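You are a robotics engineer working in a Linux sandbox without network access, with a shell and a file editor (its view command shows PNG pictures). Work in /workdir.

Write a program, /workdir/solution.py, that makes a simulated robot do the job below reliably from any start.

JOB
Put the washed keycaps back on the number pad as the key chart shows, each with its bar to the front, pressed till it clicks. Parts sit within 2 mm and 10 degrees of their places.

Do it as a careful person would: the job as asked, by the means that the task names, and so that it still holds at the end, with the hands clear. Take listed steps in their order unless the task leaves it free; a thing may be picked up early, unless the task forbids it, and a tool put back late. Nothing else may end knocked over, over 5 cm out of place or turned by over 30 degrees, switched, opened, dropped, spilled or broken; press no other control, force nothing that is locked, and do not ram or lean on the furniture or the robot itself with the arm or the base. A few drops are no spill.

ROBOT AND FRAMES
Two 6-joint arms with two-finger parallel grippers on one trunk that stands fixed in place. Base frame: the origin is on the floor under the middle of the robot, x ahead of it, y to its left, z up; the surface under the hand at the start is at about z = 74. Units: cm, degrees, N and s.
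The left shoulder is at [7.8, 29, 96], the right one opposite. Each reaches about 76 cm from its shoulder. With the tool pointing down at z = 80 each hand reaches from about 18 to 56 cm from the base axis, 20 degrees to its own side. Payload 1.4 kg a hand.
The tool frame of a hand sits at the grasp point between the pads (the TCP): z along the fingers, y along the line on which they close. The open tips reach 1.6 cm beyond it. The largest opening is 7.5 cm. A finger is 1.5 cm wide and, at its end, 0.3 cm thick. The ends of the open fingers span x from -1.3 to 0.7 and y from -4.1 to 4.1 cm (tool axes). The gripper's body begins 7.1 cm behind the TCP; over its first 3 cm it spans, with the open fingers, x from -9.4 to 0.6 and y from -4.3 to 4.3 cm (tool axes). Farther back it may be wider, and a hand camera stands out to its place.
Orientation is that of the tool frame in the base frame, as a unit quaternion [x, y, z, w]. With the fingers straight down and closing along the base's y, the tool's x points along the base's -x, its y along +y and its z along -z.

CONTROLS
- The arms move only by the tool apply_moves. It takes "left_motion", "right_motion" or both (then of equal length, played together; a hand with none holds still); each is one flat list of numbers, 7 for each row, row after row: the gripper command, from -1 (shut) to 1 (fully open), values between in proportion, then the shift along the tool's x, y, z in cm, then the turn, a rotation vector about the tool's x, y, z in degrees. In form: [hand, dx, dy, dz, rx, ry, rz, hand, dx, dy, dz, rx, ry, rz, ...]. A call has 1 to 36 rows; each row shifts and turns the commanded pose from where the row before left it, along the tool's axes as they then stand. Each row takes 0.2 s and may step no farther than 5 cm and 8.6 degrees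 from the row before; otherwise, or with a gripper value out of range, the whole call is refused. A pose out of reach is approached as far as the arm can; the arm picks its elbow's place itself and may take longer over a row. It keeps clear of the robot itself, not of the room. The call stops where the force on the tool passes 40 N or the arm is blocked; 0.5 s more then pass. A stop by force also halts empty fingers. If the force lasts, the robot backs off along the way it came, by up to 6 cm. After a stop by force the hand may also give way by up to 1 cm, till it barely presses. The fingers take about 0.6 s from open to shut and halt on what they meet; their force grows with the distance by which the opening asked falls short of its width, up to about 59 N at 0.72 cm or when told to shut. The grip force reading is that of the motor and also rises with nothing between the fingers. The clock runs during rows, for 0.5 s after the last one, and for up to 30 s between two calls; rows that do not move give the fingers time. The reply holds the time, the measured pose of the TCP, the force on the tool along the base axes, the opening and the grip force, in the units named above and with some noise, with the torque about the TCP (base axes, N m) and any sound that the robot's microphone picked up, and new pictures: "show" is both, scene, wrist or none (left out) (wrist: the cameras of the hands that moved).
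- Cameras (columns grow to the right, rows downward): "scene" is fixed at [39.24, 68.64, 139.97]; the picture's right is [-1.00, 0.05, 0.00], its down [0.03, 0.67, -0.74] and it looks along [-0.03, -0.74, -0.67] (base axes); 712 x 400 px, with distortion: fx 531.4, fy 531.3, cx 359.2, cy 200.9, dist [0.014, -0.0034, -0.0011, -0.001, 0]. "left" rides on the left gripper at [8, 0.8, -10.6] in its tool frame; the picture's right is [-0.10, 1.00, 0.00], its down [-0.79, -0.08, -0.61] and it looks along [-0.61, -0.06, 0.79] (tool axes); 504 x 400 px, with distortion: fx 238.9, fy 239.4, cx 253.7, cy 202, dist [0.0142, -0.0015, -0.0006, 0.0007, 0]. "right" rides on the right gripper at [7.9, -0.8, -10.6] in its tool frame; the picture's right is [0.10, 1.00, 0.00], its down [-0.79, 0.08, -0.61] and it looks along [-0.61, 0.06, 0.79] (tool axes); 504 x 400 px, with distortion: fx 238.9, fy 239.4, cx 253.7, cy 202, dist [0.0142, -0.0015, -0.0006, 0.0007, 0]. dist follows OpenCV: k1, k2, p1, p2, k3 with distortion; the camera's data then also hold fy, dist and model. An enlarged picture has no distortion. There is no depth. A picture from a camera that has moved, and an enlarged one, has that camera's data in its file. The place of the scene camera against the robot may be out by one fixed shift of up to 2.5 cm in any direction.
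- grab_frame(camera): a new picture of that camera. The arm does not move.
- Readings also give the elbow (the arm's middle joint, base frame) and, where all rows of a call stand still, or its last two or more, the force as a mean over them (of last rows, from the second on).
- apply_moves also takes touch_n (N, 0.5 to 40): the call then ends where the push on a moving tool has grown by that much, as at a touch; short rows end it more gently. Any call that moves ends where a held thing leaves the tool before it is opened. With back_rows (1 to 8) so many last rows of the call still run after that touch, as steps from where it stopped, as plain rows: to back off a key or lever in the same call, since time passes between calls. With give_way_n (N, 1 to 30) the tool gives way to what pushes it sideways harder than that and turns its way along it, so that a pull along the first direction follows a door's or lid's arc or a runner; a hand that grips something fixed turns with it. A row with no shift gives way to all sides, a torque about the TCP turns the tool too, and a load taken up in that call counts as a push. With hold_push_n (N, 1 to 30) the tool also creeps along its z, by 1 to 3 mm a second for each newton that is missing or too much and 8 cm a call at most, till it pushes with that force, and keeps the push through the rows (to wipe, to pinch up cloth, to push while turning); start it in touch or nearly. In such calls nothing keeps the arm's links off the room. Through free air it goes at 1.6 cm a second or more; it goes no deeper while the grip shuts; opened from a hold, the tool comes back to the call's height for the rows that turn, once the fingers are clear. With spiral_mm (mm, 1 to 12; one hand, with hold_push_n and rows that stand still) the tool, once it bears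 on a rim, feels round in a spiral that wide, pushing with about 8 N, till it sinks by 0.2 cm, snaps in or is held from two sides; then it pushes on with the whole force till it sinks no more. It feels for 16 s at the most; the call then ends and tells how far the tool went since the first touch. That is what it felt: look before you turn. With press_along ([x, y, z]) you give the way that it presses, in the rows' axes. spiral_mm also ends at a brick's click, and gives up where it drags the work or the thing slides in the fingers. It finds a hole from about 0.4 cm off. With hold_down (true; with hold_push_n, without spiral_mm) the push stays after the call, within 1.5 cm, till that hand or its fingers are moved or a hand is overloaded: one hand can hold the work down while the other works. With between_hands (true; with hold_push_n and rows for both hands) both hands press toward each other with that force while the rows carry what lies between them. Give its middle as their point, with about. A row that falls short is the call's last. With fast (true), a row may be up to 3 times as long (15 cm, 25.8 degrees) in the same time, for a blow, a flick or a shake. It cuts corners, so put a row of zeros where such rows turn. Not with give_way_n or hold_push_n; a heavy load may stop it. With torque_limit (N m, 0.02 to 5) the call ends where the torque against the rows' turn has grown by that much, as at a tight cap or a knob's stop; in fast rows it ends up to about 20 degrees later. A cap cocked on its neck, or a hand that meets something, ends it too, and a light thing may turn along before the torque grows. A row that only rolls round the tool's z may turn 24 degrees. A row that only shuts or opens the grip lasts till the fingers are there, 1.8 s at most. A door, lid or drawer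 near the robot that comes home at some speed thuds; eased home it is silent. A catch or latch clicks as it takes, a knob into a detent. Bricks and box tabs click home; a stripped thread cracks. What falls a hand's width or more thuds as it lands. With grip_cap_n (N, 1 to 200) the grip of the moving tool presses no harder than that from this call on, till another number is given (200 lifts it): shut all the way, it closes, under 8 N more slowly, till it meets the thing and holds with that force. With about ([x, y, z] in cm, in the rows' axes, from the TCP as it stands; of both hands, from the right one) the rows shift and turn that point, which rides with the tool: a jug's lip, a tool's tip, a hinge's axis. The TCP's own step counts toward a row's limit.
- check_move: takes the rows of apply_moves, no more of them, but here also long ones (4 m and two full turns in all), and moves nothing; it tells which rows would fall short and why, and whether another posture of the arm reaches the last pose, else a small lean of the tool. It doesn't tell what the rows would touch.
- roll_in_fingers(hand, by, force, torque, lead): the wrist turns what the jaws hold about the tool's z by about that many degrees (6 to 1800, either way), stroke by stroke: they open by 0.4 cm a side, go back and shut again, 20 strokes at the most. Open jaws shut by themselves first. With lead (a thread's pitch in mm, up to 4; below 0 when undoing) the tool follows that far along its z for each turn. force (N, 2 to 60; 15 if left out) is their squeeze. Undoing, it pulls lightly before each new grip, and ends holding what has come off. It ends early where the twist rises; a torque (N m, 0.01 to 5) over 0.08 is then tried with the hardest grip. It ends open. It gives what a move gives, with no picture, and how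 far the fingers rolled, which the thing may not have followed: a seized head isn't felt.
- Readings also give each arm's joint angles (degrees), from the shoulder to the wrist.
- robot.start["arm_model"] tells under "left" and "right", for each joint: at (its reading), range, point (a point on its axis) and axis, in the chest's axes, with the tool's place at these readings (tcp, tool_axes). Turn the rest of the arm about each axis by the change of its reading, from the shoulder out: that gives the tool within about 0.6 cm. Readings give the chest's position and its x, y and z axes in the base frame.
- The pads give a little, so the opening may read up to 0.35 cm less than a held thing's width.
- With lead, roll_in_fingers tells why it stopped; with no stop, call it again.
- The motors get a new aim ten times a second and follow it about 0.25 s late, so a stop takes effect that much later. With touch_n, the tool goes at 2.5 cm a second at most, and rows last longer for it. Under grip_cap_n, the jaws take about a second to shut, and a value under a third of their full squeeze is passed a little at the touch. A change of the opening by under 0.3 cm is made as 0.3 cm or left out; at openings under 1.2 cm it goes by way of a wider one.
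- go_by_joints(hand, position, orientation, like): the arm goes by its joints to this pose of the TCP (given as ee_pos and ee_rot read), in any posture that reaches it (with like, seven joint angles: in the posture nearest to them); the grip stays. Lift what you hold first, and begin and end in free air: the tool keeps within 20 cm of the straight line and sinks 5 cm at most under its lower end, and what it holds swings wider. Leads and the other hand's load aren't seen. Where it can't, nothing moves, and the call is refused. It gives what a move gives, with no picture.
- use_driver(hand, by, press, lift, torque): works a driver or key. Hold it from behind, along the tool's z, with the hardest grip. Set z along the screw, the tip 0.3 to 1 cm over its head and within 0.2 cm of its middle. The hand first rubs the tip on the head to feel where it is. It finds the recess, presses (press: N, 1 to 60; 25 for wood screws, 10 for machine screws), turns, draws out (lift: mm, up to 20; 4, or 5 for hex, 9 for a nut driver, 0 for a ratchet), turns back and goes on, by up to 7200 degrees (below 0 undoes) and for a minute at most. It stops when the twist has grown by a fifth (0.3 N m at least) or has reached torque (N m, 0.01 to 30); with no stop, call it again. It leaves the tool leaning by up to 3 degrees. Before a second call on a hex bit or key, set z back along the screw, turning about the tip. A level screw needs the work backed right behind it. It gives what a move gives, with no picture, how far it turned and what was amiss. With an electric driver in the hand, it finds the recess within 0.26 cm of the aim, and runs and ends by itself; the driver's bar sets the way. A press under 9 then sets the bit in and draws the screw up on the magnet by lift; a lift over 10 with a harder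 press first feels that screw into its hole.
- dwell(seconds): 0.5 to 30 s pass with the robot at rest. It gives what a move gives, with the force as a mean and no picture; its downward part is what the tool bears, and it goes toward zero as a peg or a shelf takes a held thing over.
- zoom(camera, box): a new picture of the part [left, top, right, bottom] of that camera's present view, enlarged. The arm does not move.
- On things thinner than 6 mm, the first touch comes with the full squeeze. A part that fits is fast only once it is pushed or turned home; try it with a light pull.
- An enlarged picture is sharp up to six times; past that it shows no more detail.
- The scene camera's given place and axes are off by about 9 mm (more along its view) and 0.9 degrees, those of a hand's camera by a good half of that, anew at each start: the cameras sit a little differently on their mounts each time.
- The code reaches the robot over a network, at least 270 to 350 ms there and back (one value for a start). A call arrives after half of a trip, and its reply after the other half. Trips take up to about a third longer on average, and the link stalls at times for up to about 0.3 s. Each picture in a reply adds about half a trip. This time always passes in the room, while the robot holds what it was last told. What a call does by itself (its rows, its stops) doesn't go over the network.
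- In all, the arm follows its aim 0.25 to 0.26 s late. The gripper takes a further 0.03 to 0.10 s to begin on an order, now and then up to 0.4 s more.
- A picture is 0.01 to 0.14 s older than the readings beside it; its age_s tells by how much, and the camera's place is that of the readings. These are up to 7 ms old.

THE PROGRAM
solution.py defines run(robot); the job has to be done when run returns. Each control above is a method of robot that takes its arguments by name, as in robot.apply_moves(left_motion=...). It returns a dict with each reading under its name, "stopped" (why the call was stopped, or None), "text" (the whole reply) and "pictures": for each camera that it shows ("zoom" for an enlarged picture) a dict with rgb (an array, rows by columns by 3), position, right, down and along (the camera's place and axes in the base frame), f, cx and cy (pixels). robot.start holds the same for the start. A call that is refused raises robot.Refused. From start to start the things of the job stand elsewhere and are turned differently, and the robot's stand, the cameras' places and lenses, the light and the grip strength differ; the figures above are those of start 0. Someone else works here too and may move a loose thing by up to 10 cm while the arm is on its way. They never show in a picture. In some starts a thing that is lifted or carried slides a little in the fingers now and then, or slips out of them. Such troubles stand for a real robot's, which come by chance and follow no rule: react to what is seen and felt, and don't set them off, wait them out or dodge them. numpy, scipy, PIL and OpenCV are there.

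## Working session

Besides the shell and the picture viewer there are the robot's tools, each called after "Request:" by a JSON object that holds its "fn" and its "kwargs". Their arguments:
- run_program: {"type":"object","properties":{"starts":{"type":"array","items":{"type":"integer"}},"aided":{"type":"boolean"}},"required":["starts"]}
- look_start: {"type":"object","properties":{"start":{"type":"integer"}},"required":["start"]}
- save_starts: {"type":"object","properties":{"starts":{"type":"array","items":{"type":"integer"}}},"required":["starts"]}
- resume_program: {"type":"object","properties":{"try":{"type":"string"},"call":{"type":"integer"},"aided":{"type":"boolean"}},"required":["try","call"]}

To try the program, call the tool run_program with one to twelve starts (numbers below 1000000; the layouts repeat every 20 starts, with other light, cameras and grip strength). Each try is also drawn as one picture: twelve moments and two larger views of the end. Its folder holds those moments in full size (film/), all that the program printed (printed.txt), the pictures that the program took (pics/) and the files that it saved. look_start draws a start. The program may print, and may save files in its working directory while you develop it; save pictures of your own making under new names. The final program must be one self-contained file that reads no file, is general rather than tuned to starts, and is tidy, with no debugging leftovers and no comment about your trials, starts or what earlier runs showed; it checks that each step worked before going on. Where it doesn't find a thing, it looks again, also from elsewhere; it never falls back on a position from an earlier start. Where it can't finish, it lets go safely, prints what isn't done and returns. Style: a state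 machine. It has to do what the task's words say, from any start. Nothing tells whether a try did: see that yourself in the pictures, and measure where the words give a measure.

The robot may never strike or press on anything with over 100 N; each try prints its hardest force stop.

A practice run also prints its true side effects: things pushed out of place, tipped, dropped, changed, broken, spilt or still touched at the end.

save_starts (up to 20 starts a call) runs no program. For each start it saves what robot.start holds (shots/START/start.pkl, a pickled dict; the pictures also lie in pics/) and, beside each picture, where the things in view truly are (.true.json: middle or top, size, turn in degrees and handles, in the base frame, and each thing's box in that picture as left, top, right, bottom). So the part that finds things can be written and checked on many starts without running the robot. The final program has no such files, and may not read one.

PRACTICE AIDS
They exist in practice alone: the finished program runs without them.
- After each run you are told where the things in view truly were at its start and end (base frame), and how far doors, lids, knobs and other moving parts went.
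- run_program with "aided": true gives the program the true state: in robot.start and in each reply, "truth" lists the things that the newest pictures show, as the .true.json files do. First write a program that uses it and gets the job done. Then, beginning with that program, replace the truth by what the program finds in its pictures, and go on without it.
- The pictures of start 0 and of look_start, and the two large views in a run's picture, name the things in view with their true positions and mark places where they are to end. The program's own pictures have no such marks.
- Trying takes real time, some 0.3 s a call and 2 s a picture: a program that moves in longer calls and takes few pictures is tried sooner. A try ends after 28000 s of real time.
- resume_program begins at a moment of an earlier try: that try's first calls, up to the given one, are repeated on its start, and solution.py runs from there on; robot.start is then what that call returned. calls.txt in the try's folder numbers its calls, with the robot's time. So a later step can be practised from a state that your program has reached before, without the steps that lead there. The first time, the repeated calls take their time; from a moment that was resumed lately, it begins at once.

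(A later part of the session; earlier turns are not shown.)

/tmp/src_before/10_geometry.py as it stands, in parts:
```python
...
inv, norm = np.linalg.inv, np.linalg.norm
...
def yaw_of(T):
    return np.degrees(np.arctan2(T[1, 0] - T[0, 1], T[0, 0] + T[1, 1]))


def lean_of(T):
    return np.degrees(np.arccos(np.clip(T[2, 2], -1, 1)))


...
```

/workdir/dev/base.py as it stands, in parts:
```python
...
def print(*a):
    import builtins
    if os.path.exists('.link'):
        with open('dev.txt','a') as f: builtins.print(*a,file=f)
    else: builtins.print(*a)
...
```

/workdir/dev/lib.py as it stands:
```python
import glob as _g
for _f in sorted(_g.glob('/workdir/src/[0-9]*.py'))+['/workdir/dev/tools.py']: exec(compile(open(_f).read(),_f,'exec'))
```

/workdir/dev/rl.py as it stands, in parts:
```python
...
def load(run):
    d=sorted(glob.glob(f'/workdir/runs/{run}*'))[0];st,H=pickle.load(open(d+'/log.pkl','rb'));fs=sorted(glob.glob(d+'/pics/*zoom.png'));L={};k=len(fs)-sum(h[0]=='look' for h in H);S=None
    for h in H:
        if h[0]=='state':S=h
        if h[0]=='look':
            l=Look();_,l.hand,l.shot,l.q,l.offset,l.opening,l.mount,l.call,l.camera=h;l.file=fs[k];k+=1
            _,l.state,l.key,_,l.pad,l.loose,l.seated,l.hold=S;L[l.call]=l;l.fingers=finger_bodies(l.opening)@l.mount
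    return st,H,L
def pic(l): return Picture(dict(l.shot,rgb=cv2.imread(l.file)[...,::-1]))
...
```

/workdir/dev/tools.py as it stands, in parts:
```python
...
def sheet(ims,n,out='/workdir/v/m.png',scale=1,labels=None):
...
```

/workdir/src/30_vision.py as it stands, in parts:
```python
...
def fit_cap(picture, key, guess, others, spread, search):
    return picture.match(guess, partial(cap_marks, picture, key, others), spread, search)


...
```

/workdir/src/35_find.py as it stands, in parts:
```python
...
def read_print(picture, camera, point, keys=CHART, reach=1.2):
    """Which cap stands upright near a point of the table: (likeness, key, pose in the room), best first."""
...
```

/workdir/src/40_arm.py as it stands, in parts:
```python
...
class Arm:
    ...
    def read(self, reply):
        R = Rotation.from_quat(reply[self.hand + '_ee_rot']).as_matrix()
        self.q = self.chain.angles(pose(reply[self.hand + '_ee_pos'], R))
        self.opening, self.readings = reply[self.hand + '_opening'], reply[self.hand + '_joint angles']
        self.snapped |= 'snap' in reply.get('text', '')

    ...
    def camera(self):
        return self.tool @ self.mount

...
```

Request:
{"fn": "run_program", "kwargs": {"starts": [2000,5007,1313,2911], "aided": true}}

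```text
start 2000: the program ran to its end; ended at 874 s after 469 calls; force stops 0; side effects: none; picture: runs/045_start2000/film.png
truly, at the start (base frame, cm): number pad middle [48.5, 5.0, 74.7], turned -90.0 degrees; lock keycap middle [39.6, 0.9, 74.5], turned -57.0 degrees; slash keycap middle [45.7, -8.4, 74.5], turned -91.0 degrees; star keycap middle [40.3, 17.8, 74.5], turned -68.0 degrees; minus keycap middle [36.8, 26.2, 74.5], turned -72.0 degrees; seven keycap middle [51.2, -6.4, 74.5], turned -27.0 degrees; eight keycap middle [58.1, 23.3, 74.5], turned -100.0 degrees; nine keycap middle [30.0, -7.2, 74.5], turned -62.0 degrees; plus keycap middle [34.1, 7.1, 74.5], turned -98.0 degrees; four keycap middle [55.6, 12.7, 74.5], turned -93.0 degrees; five keycap middle [54.7, -12.1, 74.5], turned -80.0 degrees; six keycap middle [38.9, -3.8, 74.5], turned -64.0 degrees; one keycap middle [55.8, -3.2, 74.5], turned -73.0 degrees; two keycap middle [45.5, -24.0, 74.5], turned -11.0 degrees; three keycap middle [53.9, 22.4, 74.5], turned -109.0 degrees; enter keycap middle [50.9, 27.0, 74.5], turned -128.0 degrees
truly, at the end (base frame, cm): number pad middle [48.2, 5.1, 74.7], turned -90.0 degrees; lock keycap middle [52.0, 7.9, 76.3], turned -90.0 degrees; slash keycap middle [52.0, 6.0, 76.3], turned -89.0 degrees; star keycap middle [52.0, 4.1, 76.3], turned -91.0 degrees; minus keycap middle [52.0, 2.2, 76.3], turned -91.0 degrees; seven keycap middle [50.1, 7.9, 76.3], turned -91.0 degrees; eight keycap middle [50.1, 6.0, 76.3], turned -89.0 degrees; nine keycap middle [50.1, 4.1, 76.3], turned -90.0 degrees; plus keycap middle [49.1, 2.2, 76.3], turned -90.0 degrees; four keycap middle [48.2, 7.9, 76.3], turned -91.0 degrees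; five keycap middle [48.2, 6.0, 76.3], turned -90.0 degrees; six keycap middle [48.2, 4.1, 76.3], turned -90.0 degrees; one keycap middle [46.3, 8.0, 76.3], turned -90.0 degrees; two keycap middle [46.3, 6.1, 76.3], turned -91.0 degrees; three keycap middle [46.3, 4.1, 76.3], turned -90.0 degrees; enter keycap middle [45.3, 2.2, 76.3], turned -90.0 degrees
All caps have clicked home and were seen in their places.

start 5007: the program ran to its end; ended at 1045 s after 532 calls; force stops 0; side effects: none; picture: runs/045_start5007/film.png
truly, at the start (base frame, cm): number pad middle [50.3, 4.2, 74.7], turned 173.0 degrees; lock keycap middle [49.9, -6.6, 74.5], turned -71.0 degrees; slash keycap middle [32.4, -9.5, 74.5], turned -104.0 degrees; star keycap middle [60.8, 5.4, 74.5], turned 107.0 degrees; minus keycap middle [52.2, 20.9, 74.5], turned -104.0 degrees; seven keycap middle [37.2, -7.1, 74.5], turned -142.0 degrees; eight keycap middle [58.2, 13.2, 74.5], turned -115.0 degrees; nine keycap middle [35.9, -3.1, 74.5], turned -99.0 degrees; plus keycap middle [38.5, 7.1, 74.5], turned -118.0 degrees; four keycap middle [58.5, 17.5, 74.5], turned -99.0 degrees; five keycap middle [54.3, -10.8, 74.5], turned -88.0 degrees; six keycap middle [58.2, -11.7, 74.5], turned -85.0 degrees; one keycap middle [61.5, -2.1, 74.5], turned -108.0 degrees; two keycap middle [39.2, -16.4, 74.5], turned -137.0 degrees; three keycap middle [59.9, 22.7, 74.5], turned -105.0 degrees; enter keycap middle [39.9, 13.2, 74.5], turned -102.0 degrees
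truly, at the end (base frame, cm): number pad middle [49.9, 3.7, 74.7], turned 176.0 degrees; lock keycap middle [52.4, -0.3, 76.3], turned 176.0 degrees; slash keycap middle [50.5, -0.1, 76.3], turned 173.0 degrees; star keycap middle [48.6, 0.0, 76.3], turned 176.0 degrees; minus keycap middle [46.7, 0.2, 76.3], turned 175.0 degrees; seven keycap middle [52.6, 1.6, 76.3], turned 176.0 degrees; eight keycap middle [50.7, 1.8, 76.3], turned 175.0 degrees; nine keycap middle [48.8, 1.9, 76.3], turned 176.0 degrees; plus keycap middle [46.9, 3.0, 76.3], turned 175.0 degrees; four keycap middle [52.7, 3.5, 76.3], turned 175.0 degrees; five keycap middle [50.8, 3.7, 76.3], turned 178.0 degrees; six keycap middle [48.9, 3.8, 76.3], turned 176.0 degrees; one keycap middle [52.9, 5.4, 76.3], turned 176.0 degrees; two keycap middle [51.0, 5.6, 76.3], turned 175.0 degrees; three keycap middle [49.1, 5.7, 76.3], turned 175.0 degrees; enter keycap middle [47.2, 6.8, 76.3], turned 175.0 degrees
The cap "seven" slipped out of the fingers.
The cap "four" slipped out of the fingers.
All caps have clicked home and were seen in their places.

start 1313: the program ran to its end; ended at 1235 s after 567 calls; force stops 0; side effects: none; picture: runs/045_start1313/film.png
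truly, at the start (base frame, cm): number pad middle [48.5, 0.0, 74.7], turned -90.0 degrees; lock keycap middle [36.1, -4.9, 74.5], turned -94.0 degrees; slash keycap middle [35.7, -20.4, 74.5], turned -66.0 degrees; star keycap middle [56.6, 7.1, 74.5], turned -86.0 degrees; minus keycap middle [51.7, 26.7, 74.5], turned -82.0 degrees; seven keycap middle [36.5, -13.3, 74.5], turned 29.0 degrees; eight keycap middle [51.0, 22.1, 74.5], turned -76.0 degrees; nine keycap middle [43.4, -15.9, 74.5], turned -174.0 degrees; plus keycap middle [37.7, -0.5, 74.5], turned -128.0 degrees; four keycap middle [48.2, 17.5, 74.5], turned -104.0 degrees; five keycap middle [54.4, -18.2, 74.5], turned -133.0 degrees; six keycap middle [45.3, -8.9, 74.5], turned -61.0 degrees; one keycap middle [48.0, -14.6, 74.5], turned -48.0 degrees; two keycap middle [48.9, -19.3, 74.5], turned -110.0 degrees; three keycap middle [56.4, 23.4, 74.5], turned -78.0 degrees; enter keycap middle [39.1, 12.6, 74.5], turned -158.0 degrees
truly, at the end (base frame, cm): number pad middle [48.4, -0.3, 74.7], turned -89.0 degrees; lock keycap middle [52.1, 2.6, 76.3], turned -88.0 degrees; slash keycap middle [52.2, 0.7, 76.3], turned -89.0 degrees; star keycap middle [52.2, -1.2, 76.3], turned -90.0 degrees; minus keycap middle [52.2, -3.1, 76.3], turned -87.0 degrees; seven keycap middle [37.9, -2.7, 74.8], turned -74.0 degrees; eight keycap middle [50.3, 0.7, 76.3], turned -89.0 degrees; nine keycap middle [50.3, -1.2, 76.3], turned -90.0 degrees; plus keycap middle [49.4, -3.1, 76.3], turned -89.0 degrees; four keycap middle [48.3, 2.6, 76.3], turned -89.0 degrees; five keycap middle [48.4, 0.7, 76.3], turned -90.0 degrees; six keycap middle [48.4, -1.2, 76.3], turned -89.0 degrees; one keycap middle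 [46.4, 2.6, 76.3], turned -89.0 degrees; two keycap middle [46.5, 0.7, 76.3], turned -89.0 degrees; three keycap middle [46.5, -1.2, 76.3], turned -91.0 degrees; enter keycap middle [45.5, -3.2, 76.3], turned -89.0 degrees
Not done, not on the pad: seven.

start 2911: the program ran to its end; ended at 1550 s after 697 calls; force stops 0; side effects: none; picture: runs/045_start2911/film.png
truly, at the start (base frame, cm): number pad middle [53.5, 15.0, 74.7], turned -90.0 degrees; lock keycap middle [55.2, 4.0, 74.5], turned -58.0 degrees; slash keycap middle [50.2, -5.5, 74.5], turned -56.0 degrees; star keycap middle [52.6, 26.6, 74.5], turned -98.0 degrees; minus keycap middle [57.0, 31.8, 74.5], turned -79.0 degrees; seven keycap middle [49.6, 2.7, 74.5], turned 6.0 degrees; eight keycap middle [65.3, 22.1, 74.5], turned -113.0 degrees; nine keycap middle [40.5, 2.2, 74.5], turned 60.0 degrees; plus keycap middle [43.4, 15.9, 74.5], turned -91.0 degrees; four keycap middle [63.3, 27.5, 74.5], turned -96.0 degrees; five keycap middle [59.1, -6.1, 74.5], turned -109.0 degrees; six keycap middle [45.6, 4.3, 74.5], turned -83.0 degrees; one keycap middle [56.5, -0.9, 74.5], turned -167.0 degrees; two keycap middle [63.5, -0.4, 74.5], turned -134.0 degrees; three keycap middle [63.6, 40.0, 74.5], turned 31.0 degrees; enter keycap middle [54.3, 36.1, 74.5], turned -71.0 degrees
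truly, at the end (base frame, cm): number pad middle [53.5, 14.7, 74.7], turned -88.0 degrees; lock keycap middle [57.2, 17.7, 76.3], turned -88.0 degrees; slash keycap middle [57.2, 15.8, 76.3], turned -86.0 degrees; star keycap middle [57.3, 13.9, 76.3], turned -89.0 degrees; minus keycap middle [57.3, 12.0, 76.3], turned -87.0 degrees; seven keycap middle [55.3, 17.6, 76.3], turned -91.0 degrees; eight keycap middle [55.3, 15.7, 76.3], turned -88.0 degrees; nine keycap middle [55.4, 13.8, 76.3], turned -89.0 degrees; plus keycap middle [54.5, 11.9, 76.3], turned -88.0 degrees; four keycap middle [53.4, 17.6, 76.3], turned -88.0 degrees; five keycap middle [53.4, 15.7, 76.3], turned -90.0 degrees; six keycap middle [53.5, 13.8, 76.3], turned -88.0 degrees; one keycap middle [51.5, 17.5, 76.3], turned -89.0 degrees; two keycap middle [51.5, 15.6, 76.3], turned -88.0 degrees; three keycap middle [51.6, 13.7, 76.3], turned -89.0 degrees; enter keycap middle [50.7, 11.8, 76.3], turned -88.0 degrees
The cap "lock" slipped out of the fingers.
The cap "nine" slipped out of the fingers.
Not done, not on the pad: dot.
```

```bash
cd /workdir; for d in runs/045*; do echo $d; grep -E '  PRESS' $d/dev.txt | sort | uniq -c | tr '\n' ' '; grep -c Poke $d/dev.txt; done; awk '/^[0-9]+ [A-Z_]+ /{on=($3=="seven")} on' runs/045_start1313/dev.txt | grep -v -E 'pad miss|landed|capmiss' | cut -c1-130 | head -150
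```

```text
runs/045_start1313
      1   PRESS 22 False      16   PRESS 22 True 21
runs/045_start2000
      1   PRESS 17 True      16   PRESS 26 True 23
runs/045_start2911
      1   PRESS 17 False       2   PRESS 17 True      14   PRESS 22 True 25
runs/045_start5007
      1   PRESS 17 True       8   PRESS 22 True       1   PRESS 26 False       7   PRESS 26 True 22
206 APPROACH seven 313
  plan right tilt 25  0 [ 36.93 -13.61  74.  ]
  read seven 0.94 dot 0.82
    cap seven [ 36.89 -13.47  74.  ] 28 miss [ 0.06 -0.62 -1.69]
210 GRASP seven 318
  follow 1.0
    cap seven [ 36.96 -13.47  74.  ] 28 miss [ 0.01 -0.45 -1.17]
  at grasp [-0.1  -0.13  0.08]
  shut 1.4
213 CARRY seven 321
  grip 0.72 [0.   0.29] 37
214 INSERT seven 325
  held [-0.02  0.03 -0.06  1.52  1.3  -0.53] 0.89 1.4
  pad 0.99
  grip 0.77 [-0.01  0.29] 30
216 INSERT seven 329
  held [ 0.03  0.01 -0.05  2.26 -0.9  -2.58] 1.0 1.4
  pad 0.99
  grip 0.76 [-0.03  0.32] 34
  INSERT [ 0.08 -0.01  1.62  0.78 -2.24 -1.93]
217 PRESS seven 329
  held [ 0.03  0.01 -0.04  2.3  -0.86 -2.48] 1.0 1.4
  pad 0.99
  !Sabotage -1.8 -10.1
219 RELEASE seven 333
220 FREE seven 334
  rose 1.88
220 CHOOSE seven 334
220 PUSH seven 334
  pad 0.93
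  print seven [-0.08  0.2   0.01 -0.14 -0.11  0.93] 0.41
224 LOST seven 343
224 SEARCH seven 343
  pad 0.99
  fallen 6 (array([51.03,  0.41, 76.27]), 0)
  fallen 5 (array([46.89,  2.47, 76.32]), 102)
  fallen 0 
  fallen 0 (array([49.1 ,  4.8 , 74.65]), 101)
  fallen 6 (array([44.97,  4.99, 74.72]), 102)
  fallen 0 
  fallen 9 (array([51.45, -1.65, 75.85]), 0)
  fallen -4 (array([47.57, -4.21, 77.22]), 102)
  fallen 0 
228 SEARCH seven 359
  pad 0.99
  read dot 0.74 slash 0.62
  fallen 24 (array([62.56,  5.06, 75.11]), 51)
  read dot 0.73 lock 0.63
  fallen 31 (array([61.51, 11.11, 74.99]), 49)
233 SEARCH seven 373
233 CHOOSE seven 373
  seating cost 85.0
  regrasp cost 115.7
233 APPROACH seven 374
  plan left tilt 30 regrasp 49 [61.12 11.03 74.91]
  read minus 0.72 dot 0.72
  fallen 19 (array([61.28, 12.41, 75.01]), 49)
235 LOST seven 380
235 SEARCH seven 380
  read dot 0.73 enter 0.68
  fallen 22 (array([59.67, 16.33, 75.28]), 46)
  fallen 26 (array([60.62,  9.56, 74.38]), 156)
  fallen 0 
  fallen 0 
  fallen 18 (array([61.04, 14.01, 74.76]), 45)
  fallen 0 
  fallen 0 
  fallen 28 (array([60.85,  5.25, 74.76]), 163)
  fallen 0 
  fallen 0 
  read dot 0.67 slash 0.63
  fallen 19 (array([60.73,  3.86, 75.02]), 154)
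  read dot 0.72 minus 0.66
  fallen 28 (array([60.98, 10.99, 75.17]), 44)
241 SEARCH seven 407
241 CHOOSE seven 407
  seating cost 85.0
  regrasp cost 104.0
241 APPROACH seven 408
  plan left tilt 25 regrasp 44 [60.62 10.99 74.86]
  read one 0.73 seven 0.69
  fallen 18 (array([60.42, 11.82, 74.97]), 138)
243 LOST seven 413
243 SEARCH seven 413
  read enter 0.74 dot 0.73
  fallen 20 (array([59.75, 15.97, 75.23]), 43)
  fallen 29 (array([60.58,  9.18, 74.38]), 156)
  fallen 0 
  fallen 0 
  fallen 23 (array([61.19, 13.81, 74.73]), 43)
  fallen 0 
  fallen 0 
  fallen 21 (array([61.42,  6.9 , 75.35]), 42)
  fallen 0 
  fallen 0 
  read dot 0.73 enter 0.68
  fallen 27 (array([61.01,  9.9 , 75.23]), 43)
248 SEARCH seven 439
248 CHOOSE seven 439
  seating cost 85.0
  regrasp cost 112.8
248 APPROACH seven 440
  plan left tilt 30 regrasp 43 [60.65  9.91 74.84]
  read minus 0.78 slash 0.76
  fallen 17 (array([61.52, 11.95, 74.95]), 58)
250 LOST seven 445
250 SEARCH seven 445
  read dot 0.73 enter 0.7
  fallen 19 (array([59.43, 17.37, 75.34]), 46)
  fallen 27 (array([61.05,  8.15, 75.46]), 43)
  fallen 0 
  fallen 0 
  fallen 25 (array([61.22, 12.56, 74.87]), 45)
  fallen 0 
  fallen 0 
  fallen 27 (array([61.6 ,  7.12, 75.29]), 45)
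  fallen 0 
  fallen -9 (array([64.34,  3.47, 74.25]), 0)
  read dot 0.72 seven 0.63
  fallen 25 (array([61.9 ,  5.56, 75.32]), 44)
255 SEARCH seven 470
255 CHOOSE seven 470
  seating cost 85.0
  regrasp cost 122.9
255 APPROACH seven 471
  plan left tilt 35 regrasp 44 [61.53  5.59 74.86]
  read one 0.71 three 0.68
  fallen 5 (array([61.68,  6.53, 74.65]), 142)
257 LOST seven 477
257 SEARCH seven 477
  read dot 0.72 enter 0.69
  fallen 25 (array([59.5 , 15.56, 74.42]), 163)
260 SEARCH seven 484
260 CHOOSE seven 484
  seating cost 85.0
  regrasp cost 423.8
260 APPROACH seven 484
  plan left tilt 30 regrasp 163 [59.65 15.62 75.28]
  read minus 0.76 dot 0.73
  fallen 13 (array([60.31, 13.45, 75.57]), 50)
262 LOST seven 491
262 SEARCH seven 491
  read dot 0.72 minus 0.72
  fallen 18 (array([60.53, 16.65, 74.77]), 45)
  fallen 25 (array([59.59, 15.05, 75.48]), 44)
  fallen 0 
  fallen -10 (array([62.5 , 12.81, 74.03]), 0)
  fallen 23 (array([59.14, 17.92, 75.45]), 44)
  fallen -12 (array([56.6 , 18.27, 75.5 ]), 71)
  fallen 0 
```

```bash
cd /workdir; awk '/^[0-9]+ [A-Z_]+ /{on=($3=="dot")} on' runs/045_start2911/dev.txt | grep -v -E 'pad miss|landed|capmiss' | cut -c1-130 | head -150
```

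```text
518 APPROACH dot 931
  plan left tilt 30 regrasp 0 [63.16 27.41 74.  ]
  read one 0.51 seven 0.5
  fallen 0 
520 LOST dot 934
520 SEARCH dot 934
  read one 0.72 seven 0.69
  fallen 26 (array([67.75, 42.41, 74.3 ]), 162)
  fallen 0 
  fallen 0 
  fallen 16 (array([69.74, 25.37, 74.54]), 179)
  fallen 0 
  fallen 0 
  fallen 16 (array([70.05, 30.45, 75.1 ]), 39)
  fallen 0 
  fallen 8 (array([57.47, 19.82, 76.13]), 102)
  fallen 0 
524 SEARCH dot 949
  pad 1.0
  fallen 0 (array([53.4 , 13.55, 77.31]), 102)
  fallen 11 (array([51.38, 13.3 , 76.8 ]), 0)
  fallen 0 
  fallen 29 (array([51.9 , 17.12, 76.19]), 1)
  fallen 1 (array([50.71, 16.97, 76.86]), 126)
  fallen 0 
  fallen -1 (array([57.21,  9.58, 74.35]), 103)
  fallen 5 (array([46.9 , 11.79, 75.22]), 0)
  fallen 0 
  pad 0.99
  fallen 7 (array([51.43, 16.99, 77.06]), 1)
529 SEARCH dot 977
  read one 0.71 seven 0.7
  fallen 22 (array([69.35, 41.49, 74.64]), 42)
  sweep [63.16 27.41 75.06] 0.76 [69.27 32.18 74.  ]
  sweep [63.16 15.41 75.06] 0.76 [57.35 20.51 74.  ]
  sweep [63.16 39.41 75.06] 0.75 [67.1  40.93 74.  ]
  sweep [51.16 15.41 75.06] 0.7 [47.97 21.43 74.  ]
  sweep [75.16 27.41 75.06] 0.74 [69.89 21.31 74.  ]
  sweep [75.16 15.41 75.06] 0.75 [71.1  12.89 74.  ]
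  sweep [75.16 39.41 75.06] 0.71 [69.06 33.76 74.  ]
539 SEARCH dot 988
  fallen 0 
  fallen 2 (array([54.27, 27.76, 74.88]), 102)
  fallen 20 (array([70.16, 25.25, 75.71]), 44)
  fallen 0 
  fallen 0 
  fallen 21 (array([68.65, 31.3 , 74.93]), 166)
  fallen 0 
  fallen 0 
  fallen 17 (array([69.66, 22.35, 74.99]), 159)
  read dot 0.74 enter 0.67
  fallen 22 (array([68.75, 32.19, 74.91]), 166)
  pad 0.0
  fallen 24 (array([69.33, 25.99, 74.97]), 163)
544 SEARCH dot 1007
544 CHOOSE dot 1007
  seating cost 85.0
  regrasp cost 424.8
544 APPROACH dot 1008
  plan left tilt 40 regrasp 163 [69.48 26.03 75.26]
  read dot 0.74 one 0.72
  fallen 15 (array([69.03, 25.38, 74.79]), 161)
546 LOST dot 1012
546 SEARCH dot 1012
  read enter 0.77 dot 0.72
  fallen 26 (array([67.99, 40.48, 74.5 ]), 164)
  fallen 20 (array([70.09, 24.81, 75.67]), 41)
  fallen 0 
  fallen -2 (array([73.28, 23.49, 74.2 ]), 0)
  fallen 27 (array([68.51, 29.12, 75.07]), 164)
  fallen 0 
  fallen -12 (array([71.98, 31.92, 74.2 ]), 0)
  fallen 0 
  fallen 0 
  fallen 22 (array([73.84, 18.14, 75.5 ]), 84)
  read dot 0.74 minus 0.65
  fallen 27 (array([68.78, 28.87, 74.95]), 160)
551 SEARCH dot 1033
551 CHOOSE dot 1033
  seating cost 85.0
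  regrasp cost 443.9
551 APPROACH dot 1033
  plan left tilt 45 regrasp 160 [68.92 28.98 75.28]
  read dot 0.73 one 0.71
  fallen 23 (array([69.47, 27.73, 74.43]), 170)
553 LOST dot 1037
553 SEARCH dot 1037
  read enter 0.76 dot 0.73
  fallen 26 (array([68.88, 42.62, 75.05]), 39)
556 SEARCH dot 1041
556 CHOOSE dot 1041
  seating cost 85.0
  regrasp cost 130.9
556 APPROACH dot 1042
  plan left tilt 40 regrasp 39 [68.61 42.44 74.77]
  read one 0.71 seven 0.7
  fallen 15 (array([66.73, 43.63, 74.88]), 169)
558 LOST dot 1046
558 SEARCH dot 1046
  read enter 0.77 dot 0.72
  fallen 19 (array([69.49, 43.89, 74.75]), 44)
  fallen 14 (array([68.84, 43.77, 75.23]), 45)
  fallen 0 
  fallen 9 (array([74.1 , 46.06, 74.79]), 102)
  fallen 4 (array([69.63, 45.3 , 74.75]), 102)
  fallen 0 
  fallen 4 (array([74.19, 46.06, 75.07]), 101)
  fallen 17 (array([69.33, 34.79, 74.39]), 156)
  fallen 0 
  fallen 0 
  read dot 0.72 enter 0.7
  fallen 16 (array([69.29, 36.07, 75.44]), 46)
563 SEARCH dot 1066
  pad 1.0
  read dot 0.71 one 0.7
  fallen 26 (array([69.14, 43.07, 74.75]), 40)
567 SEARCH dot 1071
567 CHOOSE dot 1071
  seating cost 85.0
  regrasp cost 146.4
567 APPROACH dot 1071
  plan left tilt 40 regrasp 40 [68.84 42.91 74.79]
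  read one 0.72 dot 0.7
  fallen 25 (array([69.26, 42.95, 74.85]), 40)
  !Replan 36 [ 0.12 -0.13 -0.34]
569 CHOOSE dot 1075
  seating cost 85.0
  regrasp cost 161.2
569 APPROACH dot 1076
  plan left tilt 45 regrasp 40 [68.94 42.81 74.74]
  read dot 0.72 seven 0.69
  fallen 16 (array([68.32, 41.34, 75.3 ]), 37)
571 LOST dot 1079
571 SEARCH dot 1079
  read enter 0.73 dot 0.71
  fallen 26 (array([68.61, 41.65, 75.36]), 44)
574 SEARCH dot 1083
574 CHOOSE dot 1083
  seating cost 85.0
  regrasp cost 160.0
574 APPROACH dot 1084
  plan left tilt 40 regrasp 44 [68.24 41.68 74.86]
  read one 0.73 slash 0.7
  fallen 25 (array([68.97, 42.57, 75.  ]), 42)
  !Replan 37 [ 0.36  0.92 -0.25]
576 CHOOSE dot 1087
  seating cost 85.0
  regrasp cost 161.6
576 APPROACH dot 1088
  plan left tilt 40 regrasp 42 [68.62 42.58 74.69]
```

```bash
cd /workdir; cat dev/strip.py; python3 - <<'E'
exec(open('/workdir/dev/lib.py').read())
import glob
def pics(run,ns):
    d=glob.glob(f'/workdir/runs/{run}*')[0];L=sorted(glob.glob(d+'/pics/*zoom.png'));out=[]
    for f in L:
        n=int(os.path.basename(f)[:3])
        if n in ns:out.append((n,cv2.imread(f)[...,::-1]))
    return out
P=pics('045_start1313',set(range(217,236)))[:12]+pics('045_start2911',set(range(518,545)))[:4]
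sheet([p for n,p in P],4,scale=.7,labels=[n for n,p in P])
E
```

```text
exec(open('/workdir/dev/lib.py').read())
import sys
d=sorted(glob.glob(f'/workdir/runs/{sys.argv[1]}*'))[0];a,b=int(sys.argv[2]),int(sys.argv[3])
fs=[f for f in sorted(glob.glob(d+'/pics/*zoom.png')) if a<=int(os.path.basename(f)[:3])<=b]
ims=[np.float32(cv2.imread(f)[...,::-1]) for f in fs];ims=[i*min(2.5,235/np.percentile(i,99)) for i in ims]
n=int(sys.argv[4]) if len(sys.argv)>4 else 7
sheet(ims,n,scale=1400/n/504,labels=[os.path.basename(f)[:3] for f in fs]);print(len(fs))
```

View /workdir/v/m.png

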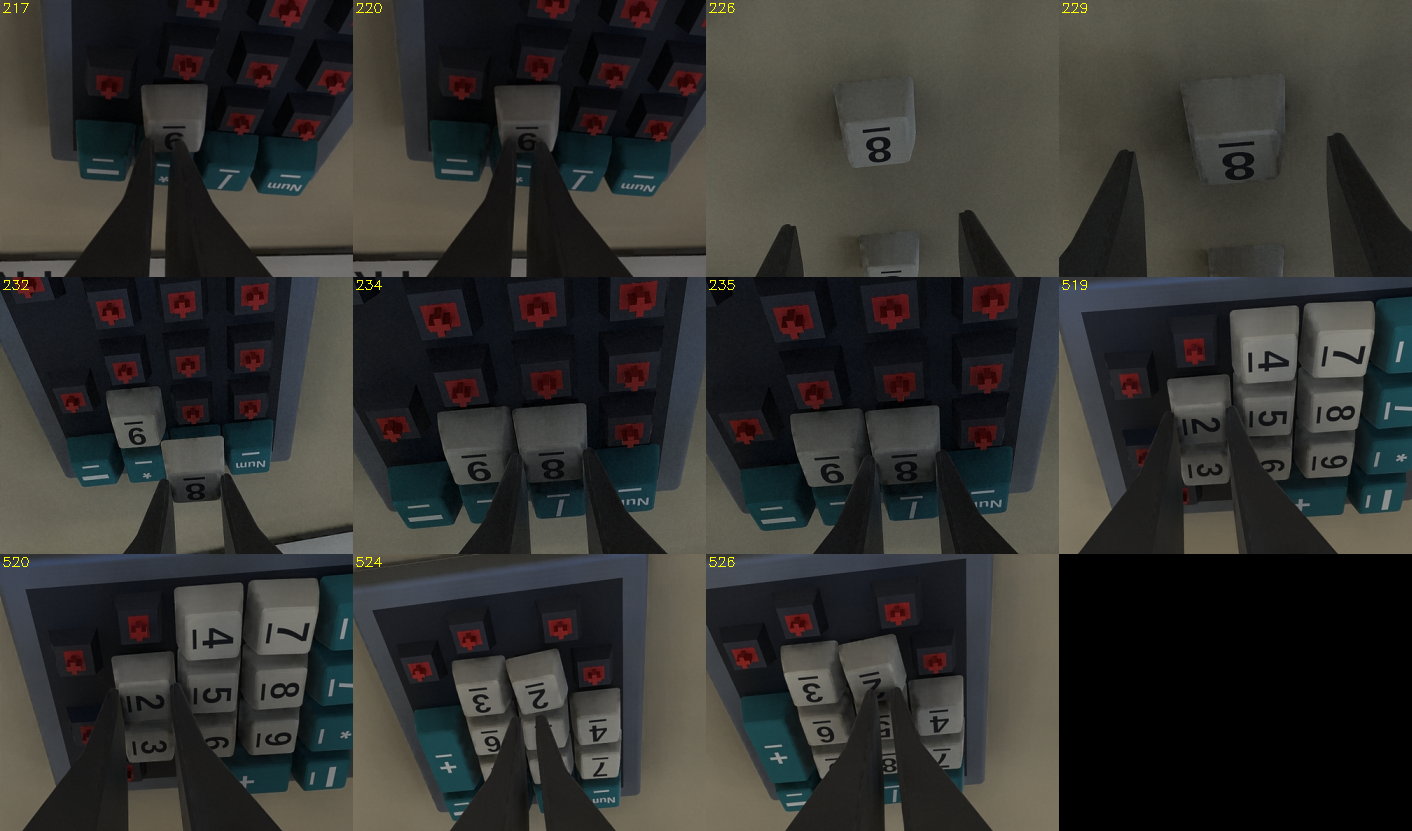

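View /workdir/runs/045_start2911/film.png

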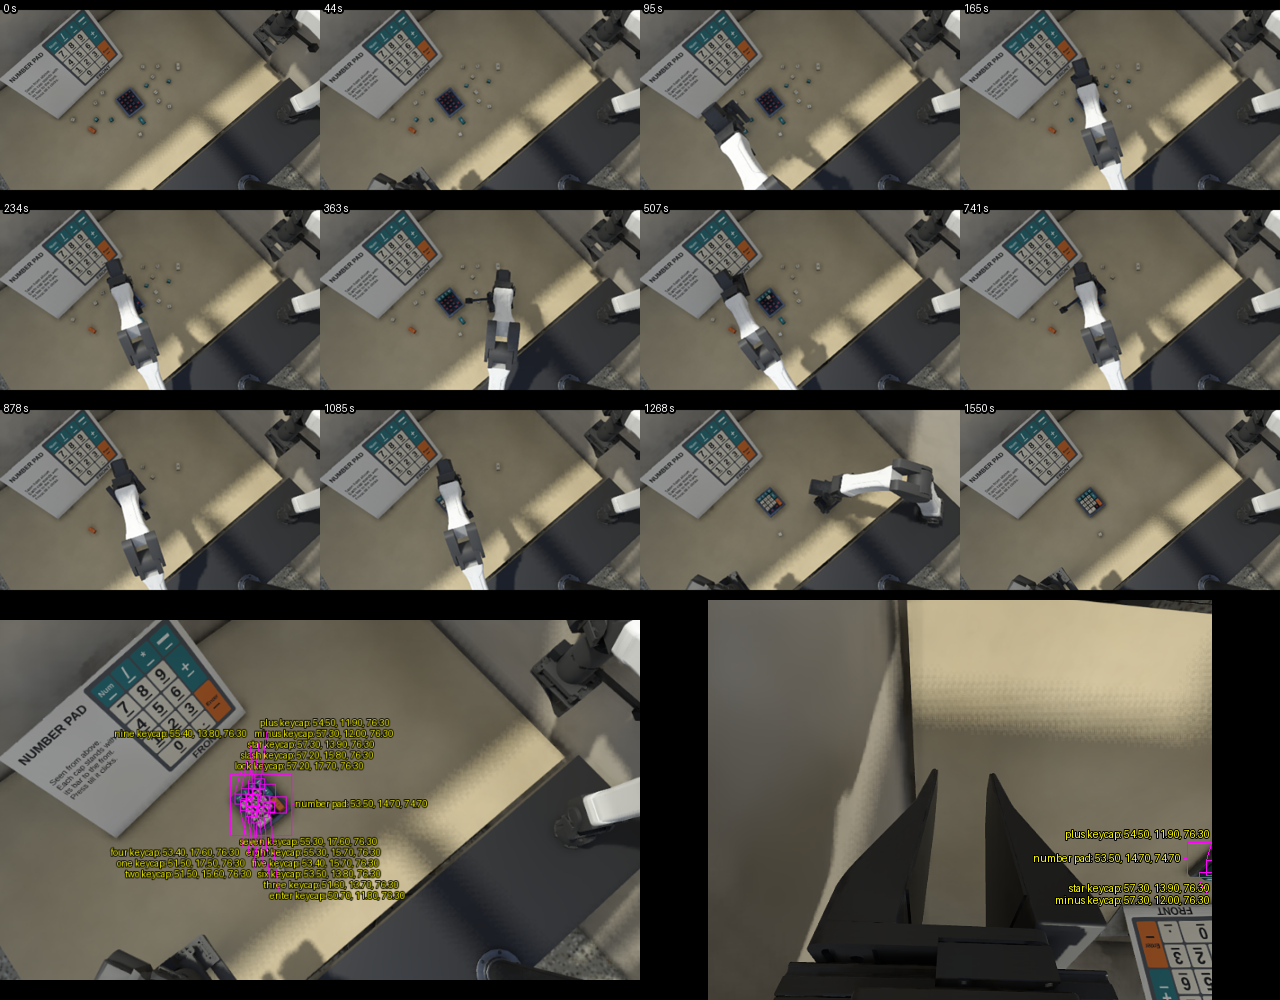

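```bash
cd /workdir; cat dev/rl.py; grep -n -B8 -A4 'cap dot' runs/045_start2911/dev.txt | grep -v -E 'pad miss|landed' | cut -c1-130 | head -90
```

```text
exec(open('/workdir/dev/lib.py').read())
import json,sys
class Look:pass
def load(run):
    d=sorted(glob.glob(f'/workdir/runs/{run}*'))[0];st,H=pickle.load(open(d+'/log.pkl','rb'));fs=sorted(glob.glob(d+'/pics/*zoom.png'));L={};k=len(fs)-sum(h[0]=='look' for h in H);S=None
    for h in H:
        if h[0]=='state':S=h
        if h[0]=='look':
            l=Look();_,l.hand,l.shot,l.q,l.offset,l.opening,l.mount,l.call,l.camera=h;l.file=fs[k];k+=1
            _,l.state,l.key,_,l.pad,l.loose,l.seated,l.hold=S;L[l.call]=l;l.fingers=finger_bodies(l.opening)@l.mount
    return st,H,L
def pic(l): return Picture(dict(l.shot,rgb=cv2.imread(l.file)[...,::-1]))
def show_fit(p,T,marks,s=2,im=None,gain=1.3):
    if im is None: im=cv2.resize(np.clip(p.rgb*gain,0,255).astype(np.uint8),None,fx=s,fy=s,interpolation=cv2.INTER_CUBIC)
    uv,n=p.normals(T,marks);m,st,_=p.edges(uv,n,marks[:,6].astype(int),2.)
    ok=(np.abs(m)<1)&(st>6);draw(p,T,marks[ok],(0,255,0),im,s);draw(p,T,marks[~ok&(st>6)],(255,255,0),im,s);draw(p,T,marks[st<=6],(0,255,255),im,s);return im
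LAST=[None]
_fit=Picture.fit
def _f(self,T,marks_at,*a,**k):
    r=_fit(self,T,marks_at,*a,**k);LAST[0]=marks_at;return r
Picture.fit=_f
52-    cap plus [44.01 15.78 73.98] -93 miss [ 0.05 -0.44  0.41]
53-  read enter 0.95 dot 0.85
54-    capmiss [-55.72 -35.75] False
55-    cap enter [55.77 35.78 73.96] -73 miss [ 0.12 -0.23  0.29]
56-  read one 0.73 dot 0.72
57-34 SEARCH None 29
58-  read dot 0.95 one 0.68
59-    capmiss [-39.51 -20.03] False
60:    cap dot [39.52 19.99 74.01] -105 miss [-0.05  0.03 -0.14]
61-  read nine 0.96 zero 0.87
62-    capmiss [-40.49  -1.72] False
63-    cap nine [40.48  1.75 74.06] 58 miss [-0.13 -0.07 -0.47]
64-38 SEARCH None 31
--
67-38 APPROACH minus 32
68-  plan left tilt 25  0 [58.36 31.33 74.  ]
69-  read dot 0.62 one 0.6
70-  fallen 0 
71-42 LOST minus 38
72-42 SEARCH minus 38
73-  read dot 0.83 slash 0.7
74-    capmiss [-23.47  -7.24] True
75:    cap dot [63.03 27.25 74.01] 82 miss [ 0.13 -1.33 -2.42]
76-  read dot 0.76 minus 0.75
77-  fallen -91 (array([64.45, 40.34, 75.88]), 179)
78-  read dot 0.82 minus 0.7
79-  fallen -91 (array([65.45, 23.52, 75.97]), 179)
```

```bash
cd /workdir; cat > dev/t_ph.py <<'E'
exec(open('/workdir/dev/rl.py').read())
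st,H,L=load('045_start1313');P=[(c,pic(l).rgb*1.5) for c,l in L.items() if 216<=c<=235][:12]
st,H,L=load('045_start2911');P+=[(c,pic(l).rgb*1.5) for c,l in L.items() if 39<=c<=46][:4]+[(c,pic(l).rgb*1.5) for c,l in L.items() if 520<=c<=528][:4]
sheet([p for n,p in P],5,scale=.56,labels=[n for n,p in P])
E
python3 dev/t_ph.py; sed -n 25,56p runs/045_start2911/dev.txt | grep -E 'cap |SEARCH|FIND|spot'; sed -n 79,100p runs/045_start2911/dev.txt;  cat runs/04[0-5]*/dev.txt | grep -A3 '  read ' | awk '/  read /{k=$2;l=$3;n=0} /    cap /{if($2==k)print k,l}' | sort -k2,2n | head -40 | tr '\n' ';'
```

```text
    cap two [63.74 -1.09 74.  ] -137 miss [-0.01  0.18 -0.05]
    cap four [65.22 26.88 74.  ] -99 miss [-0.   -0.05  0.17]
    cap eight [66.87 21.31 74.  ] -116 miss [ 0.01 -0.2   0.18]
    cap zero [ 52.39 -13.64  74.01] 140 miss [-0.05  0.22 -0.41]
    cap one [56.74 -1.16 73.99] -171 miss [0.02 0.16 0.31]
    cap three [66.14 39.33 74.  ] 28 miss [-0.03 -0.58  0.61]
    cap seven [50.02  2.8  74.04] 3 miss [-0.09  0.18 -0.17]
    cap six [46.09  4.65 73.98] -86 miss [ 0.03 -0.23  0.62]
  spot_pad [53.54 14.87 74.18] -91 0.98
    cap plus [44.01 15.78 73.98] -93 miss [ 0.05 -0.44  0.41]
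    cap enter [55.77 35.78 73.96] -73 miss [ 0.12 -0.23  0.29]
  fallen -91 (array([65.45, 23.52, 75.97]), 179)
  read one 0.73 dot 0.69
  fallen -91 (array([67.39, 41.06, 74.94]), 179)
  read one 0.7 dot 0.69
  fallen -91 (array([72.61,  7.51, 74.97]), 1)
  fallen 0 
  fallen 0 
  fallen 0 
  fallen -91 (array([56.12, 36.25, 74.54]), 0)
  fallen 0 
  fallen -91 (array([65.04, 39.84, 75.64]), 179)
  fallen -91 (array([53.49, 26.48, 75.34]), 0)
  fallen 39 (array([53.05, 26.5 , 74.52]), 1)
  fallen -99 (array([65.12, 22.47, 76.12]), 176)
  read star 0.95 dot 0.72
    capmiss [ 0.35 -0.26] False
    cap star [53.24 26.32 73.96] -99 miss [ 0.11 -0.75  1.2 ]
51 SEARCH minus 68
  pad 0.96
    pad miss [-0.04  0.08 -0.14 -0.03  0.21  0.03] offset [-1.15 -0.57  0.47 -1.31  2.18 -2.25]
  read seven 0.71 dot 0.71
  fallen 0 (array([71.91, 23.38, 75.37]), 35)
eight 0.59;eight 0.65;lock 0.69;dot 0.73;three 0.78;dot 0.79;slash 0.81;two 0.82;dot 0.83;dot 0.84;dot 0.84;seven 0.84;enter 0.86;enter 0.86;enter 0.87;enter 0.87;slash 0.87;enter 0.88;enter 0.88;plus 0.88;enter 0.89;enter 0.89;enter 0.89;enter 0.89;enter 0.89;enter 0.89;enter 0.89;enter 0.89;enter 0.89;zero 0.89;dot 0.9;enter 0.9;enter 0.9;enter 0.9;enter 0.9;enter 0.9;enter 0.9;enter 0.9;enter 0.9;enter 0.9;
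```

View /workdir/v/m.png

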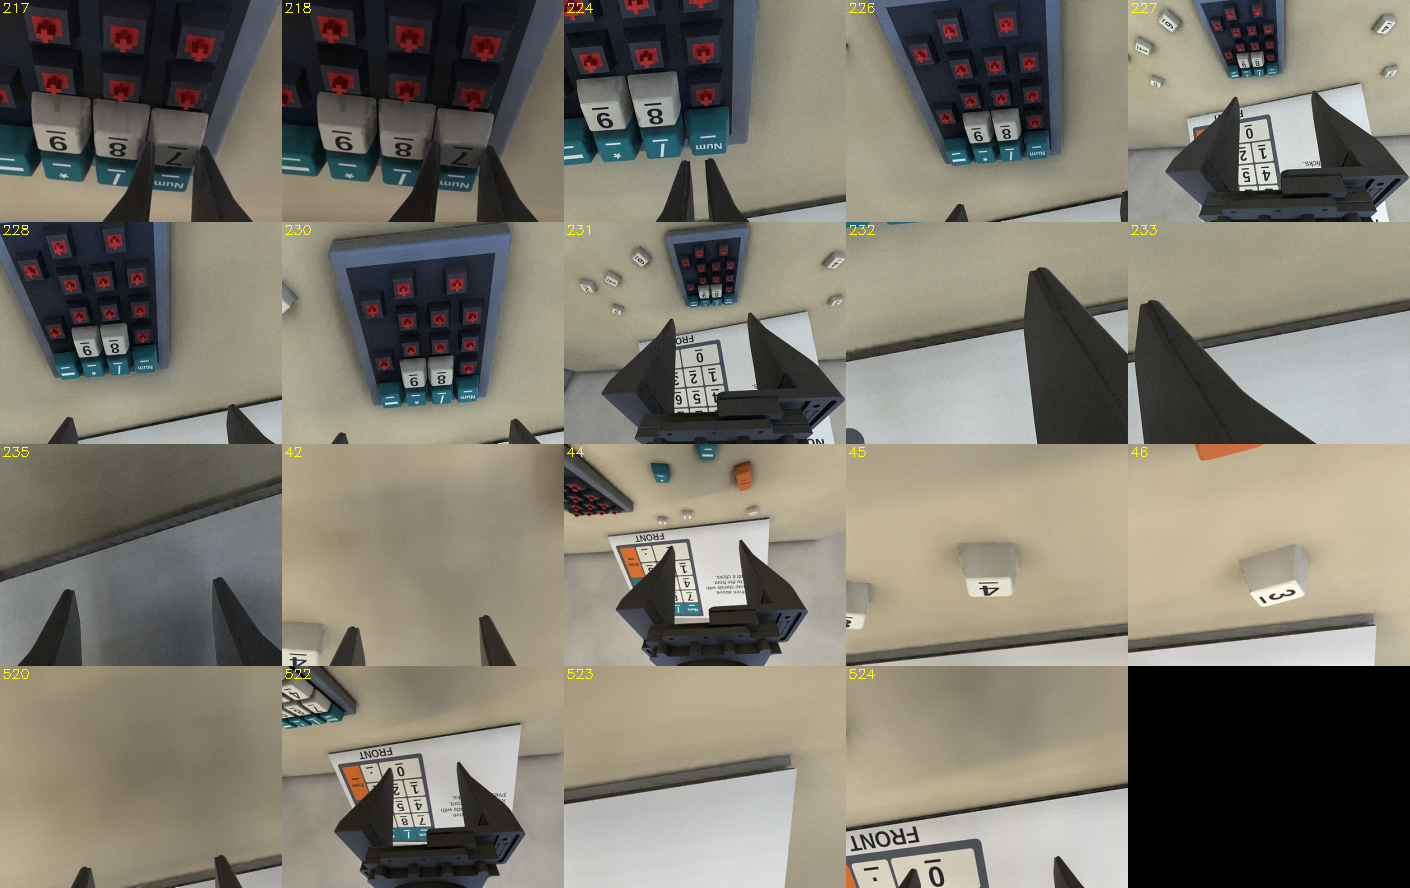

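```bash
cd /workdir; cat > dev/t_ph2.py <<'E'
exec(open('/workdir/dev/rl.py').read())
st,H,L=load('045_start2911')
for c,pt in((45,[63,27.25,74]),(46,[64,40,74])):
  l=L[c];p=pic(l)
  for reach in(1.2,2.5):
    R=read_print(p,l.camera,np.array(pt),reach=reach)
    print(c,reach,[(k,round(float(s),2),T[:2,3],round(yaw_of(T))) for s,k,T in R[:3]])
  for s,k,T in R[:3]:
    U,sh,_=fit_cap(p,k,inv(l.camera)@T,l.fingers,[1,1,1,3,3,8],.1);print('  ',k,round(sh,2),(l.camera@U)[:3,3],round(lean_of(l.camera@U)))
  print('cam',l.camera[:3,3])
E
python3 dev/t_ph2.py; cat runs/04[0-5]*/dev.txt | awk '/  read /{k=$2;l=$3;n=NR} /    cap /{if($2==k&&NR-n<=2)print k,l}' | sort | awk '{a[$1]=a[$1]" "$2;c[$1]++} END{for(k in a){split(a[k],v," ");print k,c[k],v[1],v[2],v[3],v[4],v[5],v[6],"med",v[int(c[k]/2)]}}'; sed -n 1,25p runs/045_start2911/dev.txt | cut -c1-140
```

```text
45 1.2 [('four', 0.97, array([63.55, 27.18]), -96), ('dot', 0.84, array([62.63, 27.34]), 78), ('six', 0.68, array([63.55, 27.18]), -102)]
45 2.5 [('four', 0.96, array([63.54, 27.17]), -96), ('dot', 0.83, array([62.62, 27.29]), 84), ('one', 0.69, array([60.62, 27.88]), 156)]
   four 1.0 [63.92 27.14 73.84] 1
   dot 0.78 [62.93 27.27 73.87] 3
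   one 0.23 [61.29 28.04 73.68] 3
cam [39.69 31.73 85.45]
46 1.2 [('three', 0.95, array([64.97, 39.72]), 30), ('eight', 0.85, array([64.97, 39.72]), 30), ('nine', 0.8, array([64.97, 39.72]), 24)]
46 2.5 [('three', 0.94, array([65.  , 39.75]), 30), ('eight', 0.85, array([65.  , 39.71]), 30), ('dot', 0.84, array([65.46, 38.92]), -150)]
   three 1.0 [64.63 39.63 74.16] 2
   eight 0.85 [64.63 39.63 74.16] 2
   dot 0.73 [65.1  38.84 74.15] 2
cam [39.73 31.68 85.5 ]
three 76 0.78 0.91 0.92 0.92 0.92 0.93 med 0.95
star 78 0.93 0.93 0.94 0.94 0.94 0.94 med 0.96
lock 77 0.69 0.9 0.9 0.92 0.92 0.92 med 0.95
enter 65 0.86 0.86 0.87 0.87 0.88 0.88 med 0.91
slash 73 0.81 0.87 0.93 0.94 0.94 0.94 med 0.96
two 78 0.82 0.92 0.92 0.93 0.93 0.93 med 0.95
seven 73 0.84 0.93 0.93 0.93 0.93 0.93 med 0.95
minus 81 0.92 0.93 0.95 0.95 0.95 0.95 med 0.97
five 76 0.92 0.92 0.92 0.93 0.93 0.93 med 0.95
eight 76 0.59 0.65 0.91 0.92 0.93 0.93 med 0.95
six 72 0.92 0.92 0.93 0.93 0.94 0.94 med 0.95
zero 83 0.89 0.92 0.92 0.93 0.93 0.93 med 0.95
nine 73 0.92 0.92 0.93 0.93 0.93 0.93 med 0.95
four 81 0.9 0.91 0.93 0.93 0.93 0.93 med 0.95
plus 68 0.88 0.93 0.94 0.94 0.94 0.95 med 0.96
one 77 0.9 0.92 0.92 0.92 0.93 0.93 med 0.95
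dot 71 0.73 0.79 0.83 0.84 0.84 0.9 med 0.94
0 CALIBRATE None 0
mount left [-0.68 -0.15  0.61 -0.05  0.51 -0.09] 1.0
mount right [ 0.99  0.01 -1.37  0.47  0.77 -0.39] 1.0
6 FIND_PAD None 4
  spot_pad [53.4  14.92 73.61] -93 0.98
    PAD MOVED [-3.4  -9.92  0.59  2.2  -1.66 92.97]
    pad miss [ 0.    0.    0.59  0.28 -2.45  0.  ] offset [-0.41 -0.86  1.17 -2.16  1.5   0.21]
  read star 0.98 plus 0.7
    capmiss [-54.27 -26.49] False
    cap star [54.3  26.5  73.98] -101 miss [0.04 0.13 0.24]
  read slash 0.96 minus 0.76
    capmiss [-50.09   5.45] False
    cap slash [50.06 -5.43 74.01] -59 miss [-0.03  0.14  0.38]
  read lock 0.98 minus 0.81
    capmiss [-55.7   -3.77] False
    cap lock [55.73  3.75 73.94] -61 miss [ 0.12 -0.2   0.4 ]
  read minus 0.98 lock 0.84
    capmiss [-59.1  -31.58] False
    cap minus [59.16 31.58 73.96] -82 miss [0.09 0.06 0.31]
  read five 0.95 six 0.86
    capmiss [-59.07   6.55] False
    cap five [59.09 -6.56 73.98] -112 miss [ 0.06 -0.1   0.28]
  read two 0.95 dot 0.82
    capmiss [-63.75   1.1 ] False
    cap two [63.74 -1.09 74.  ] -137 miss [-0.01  0.18 -0.05]
```

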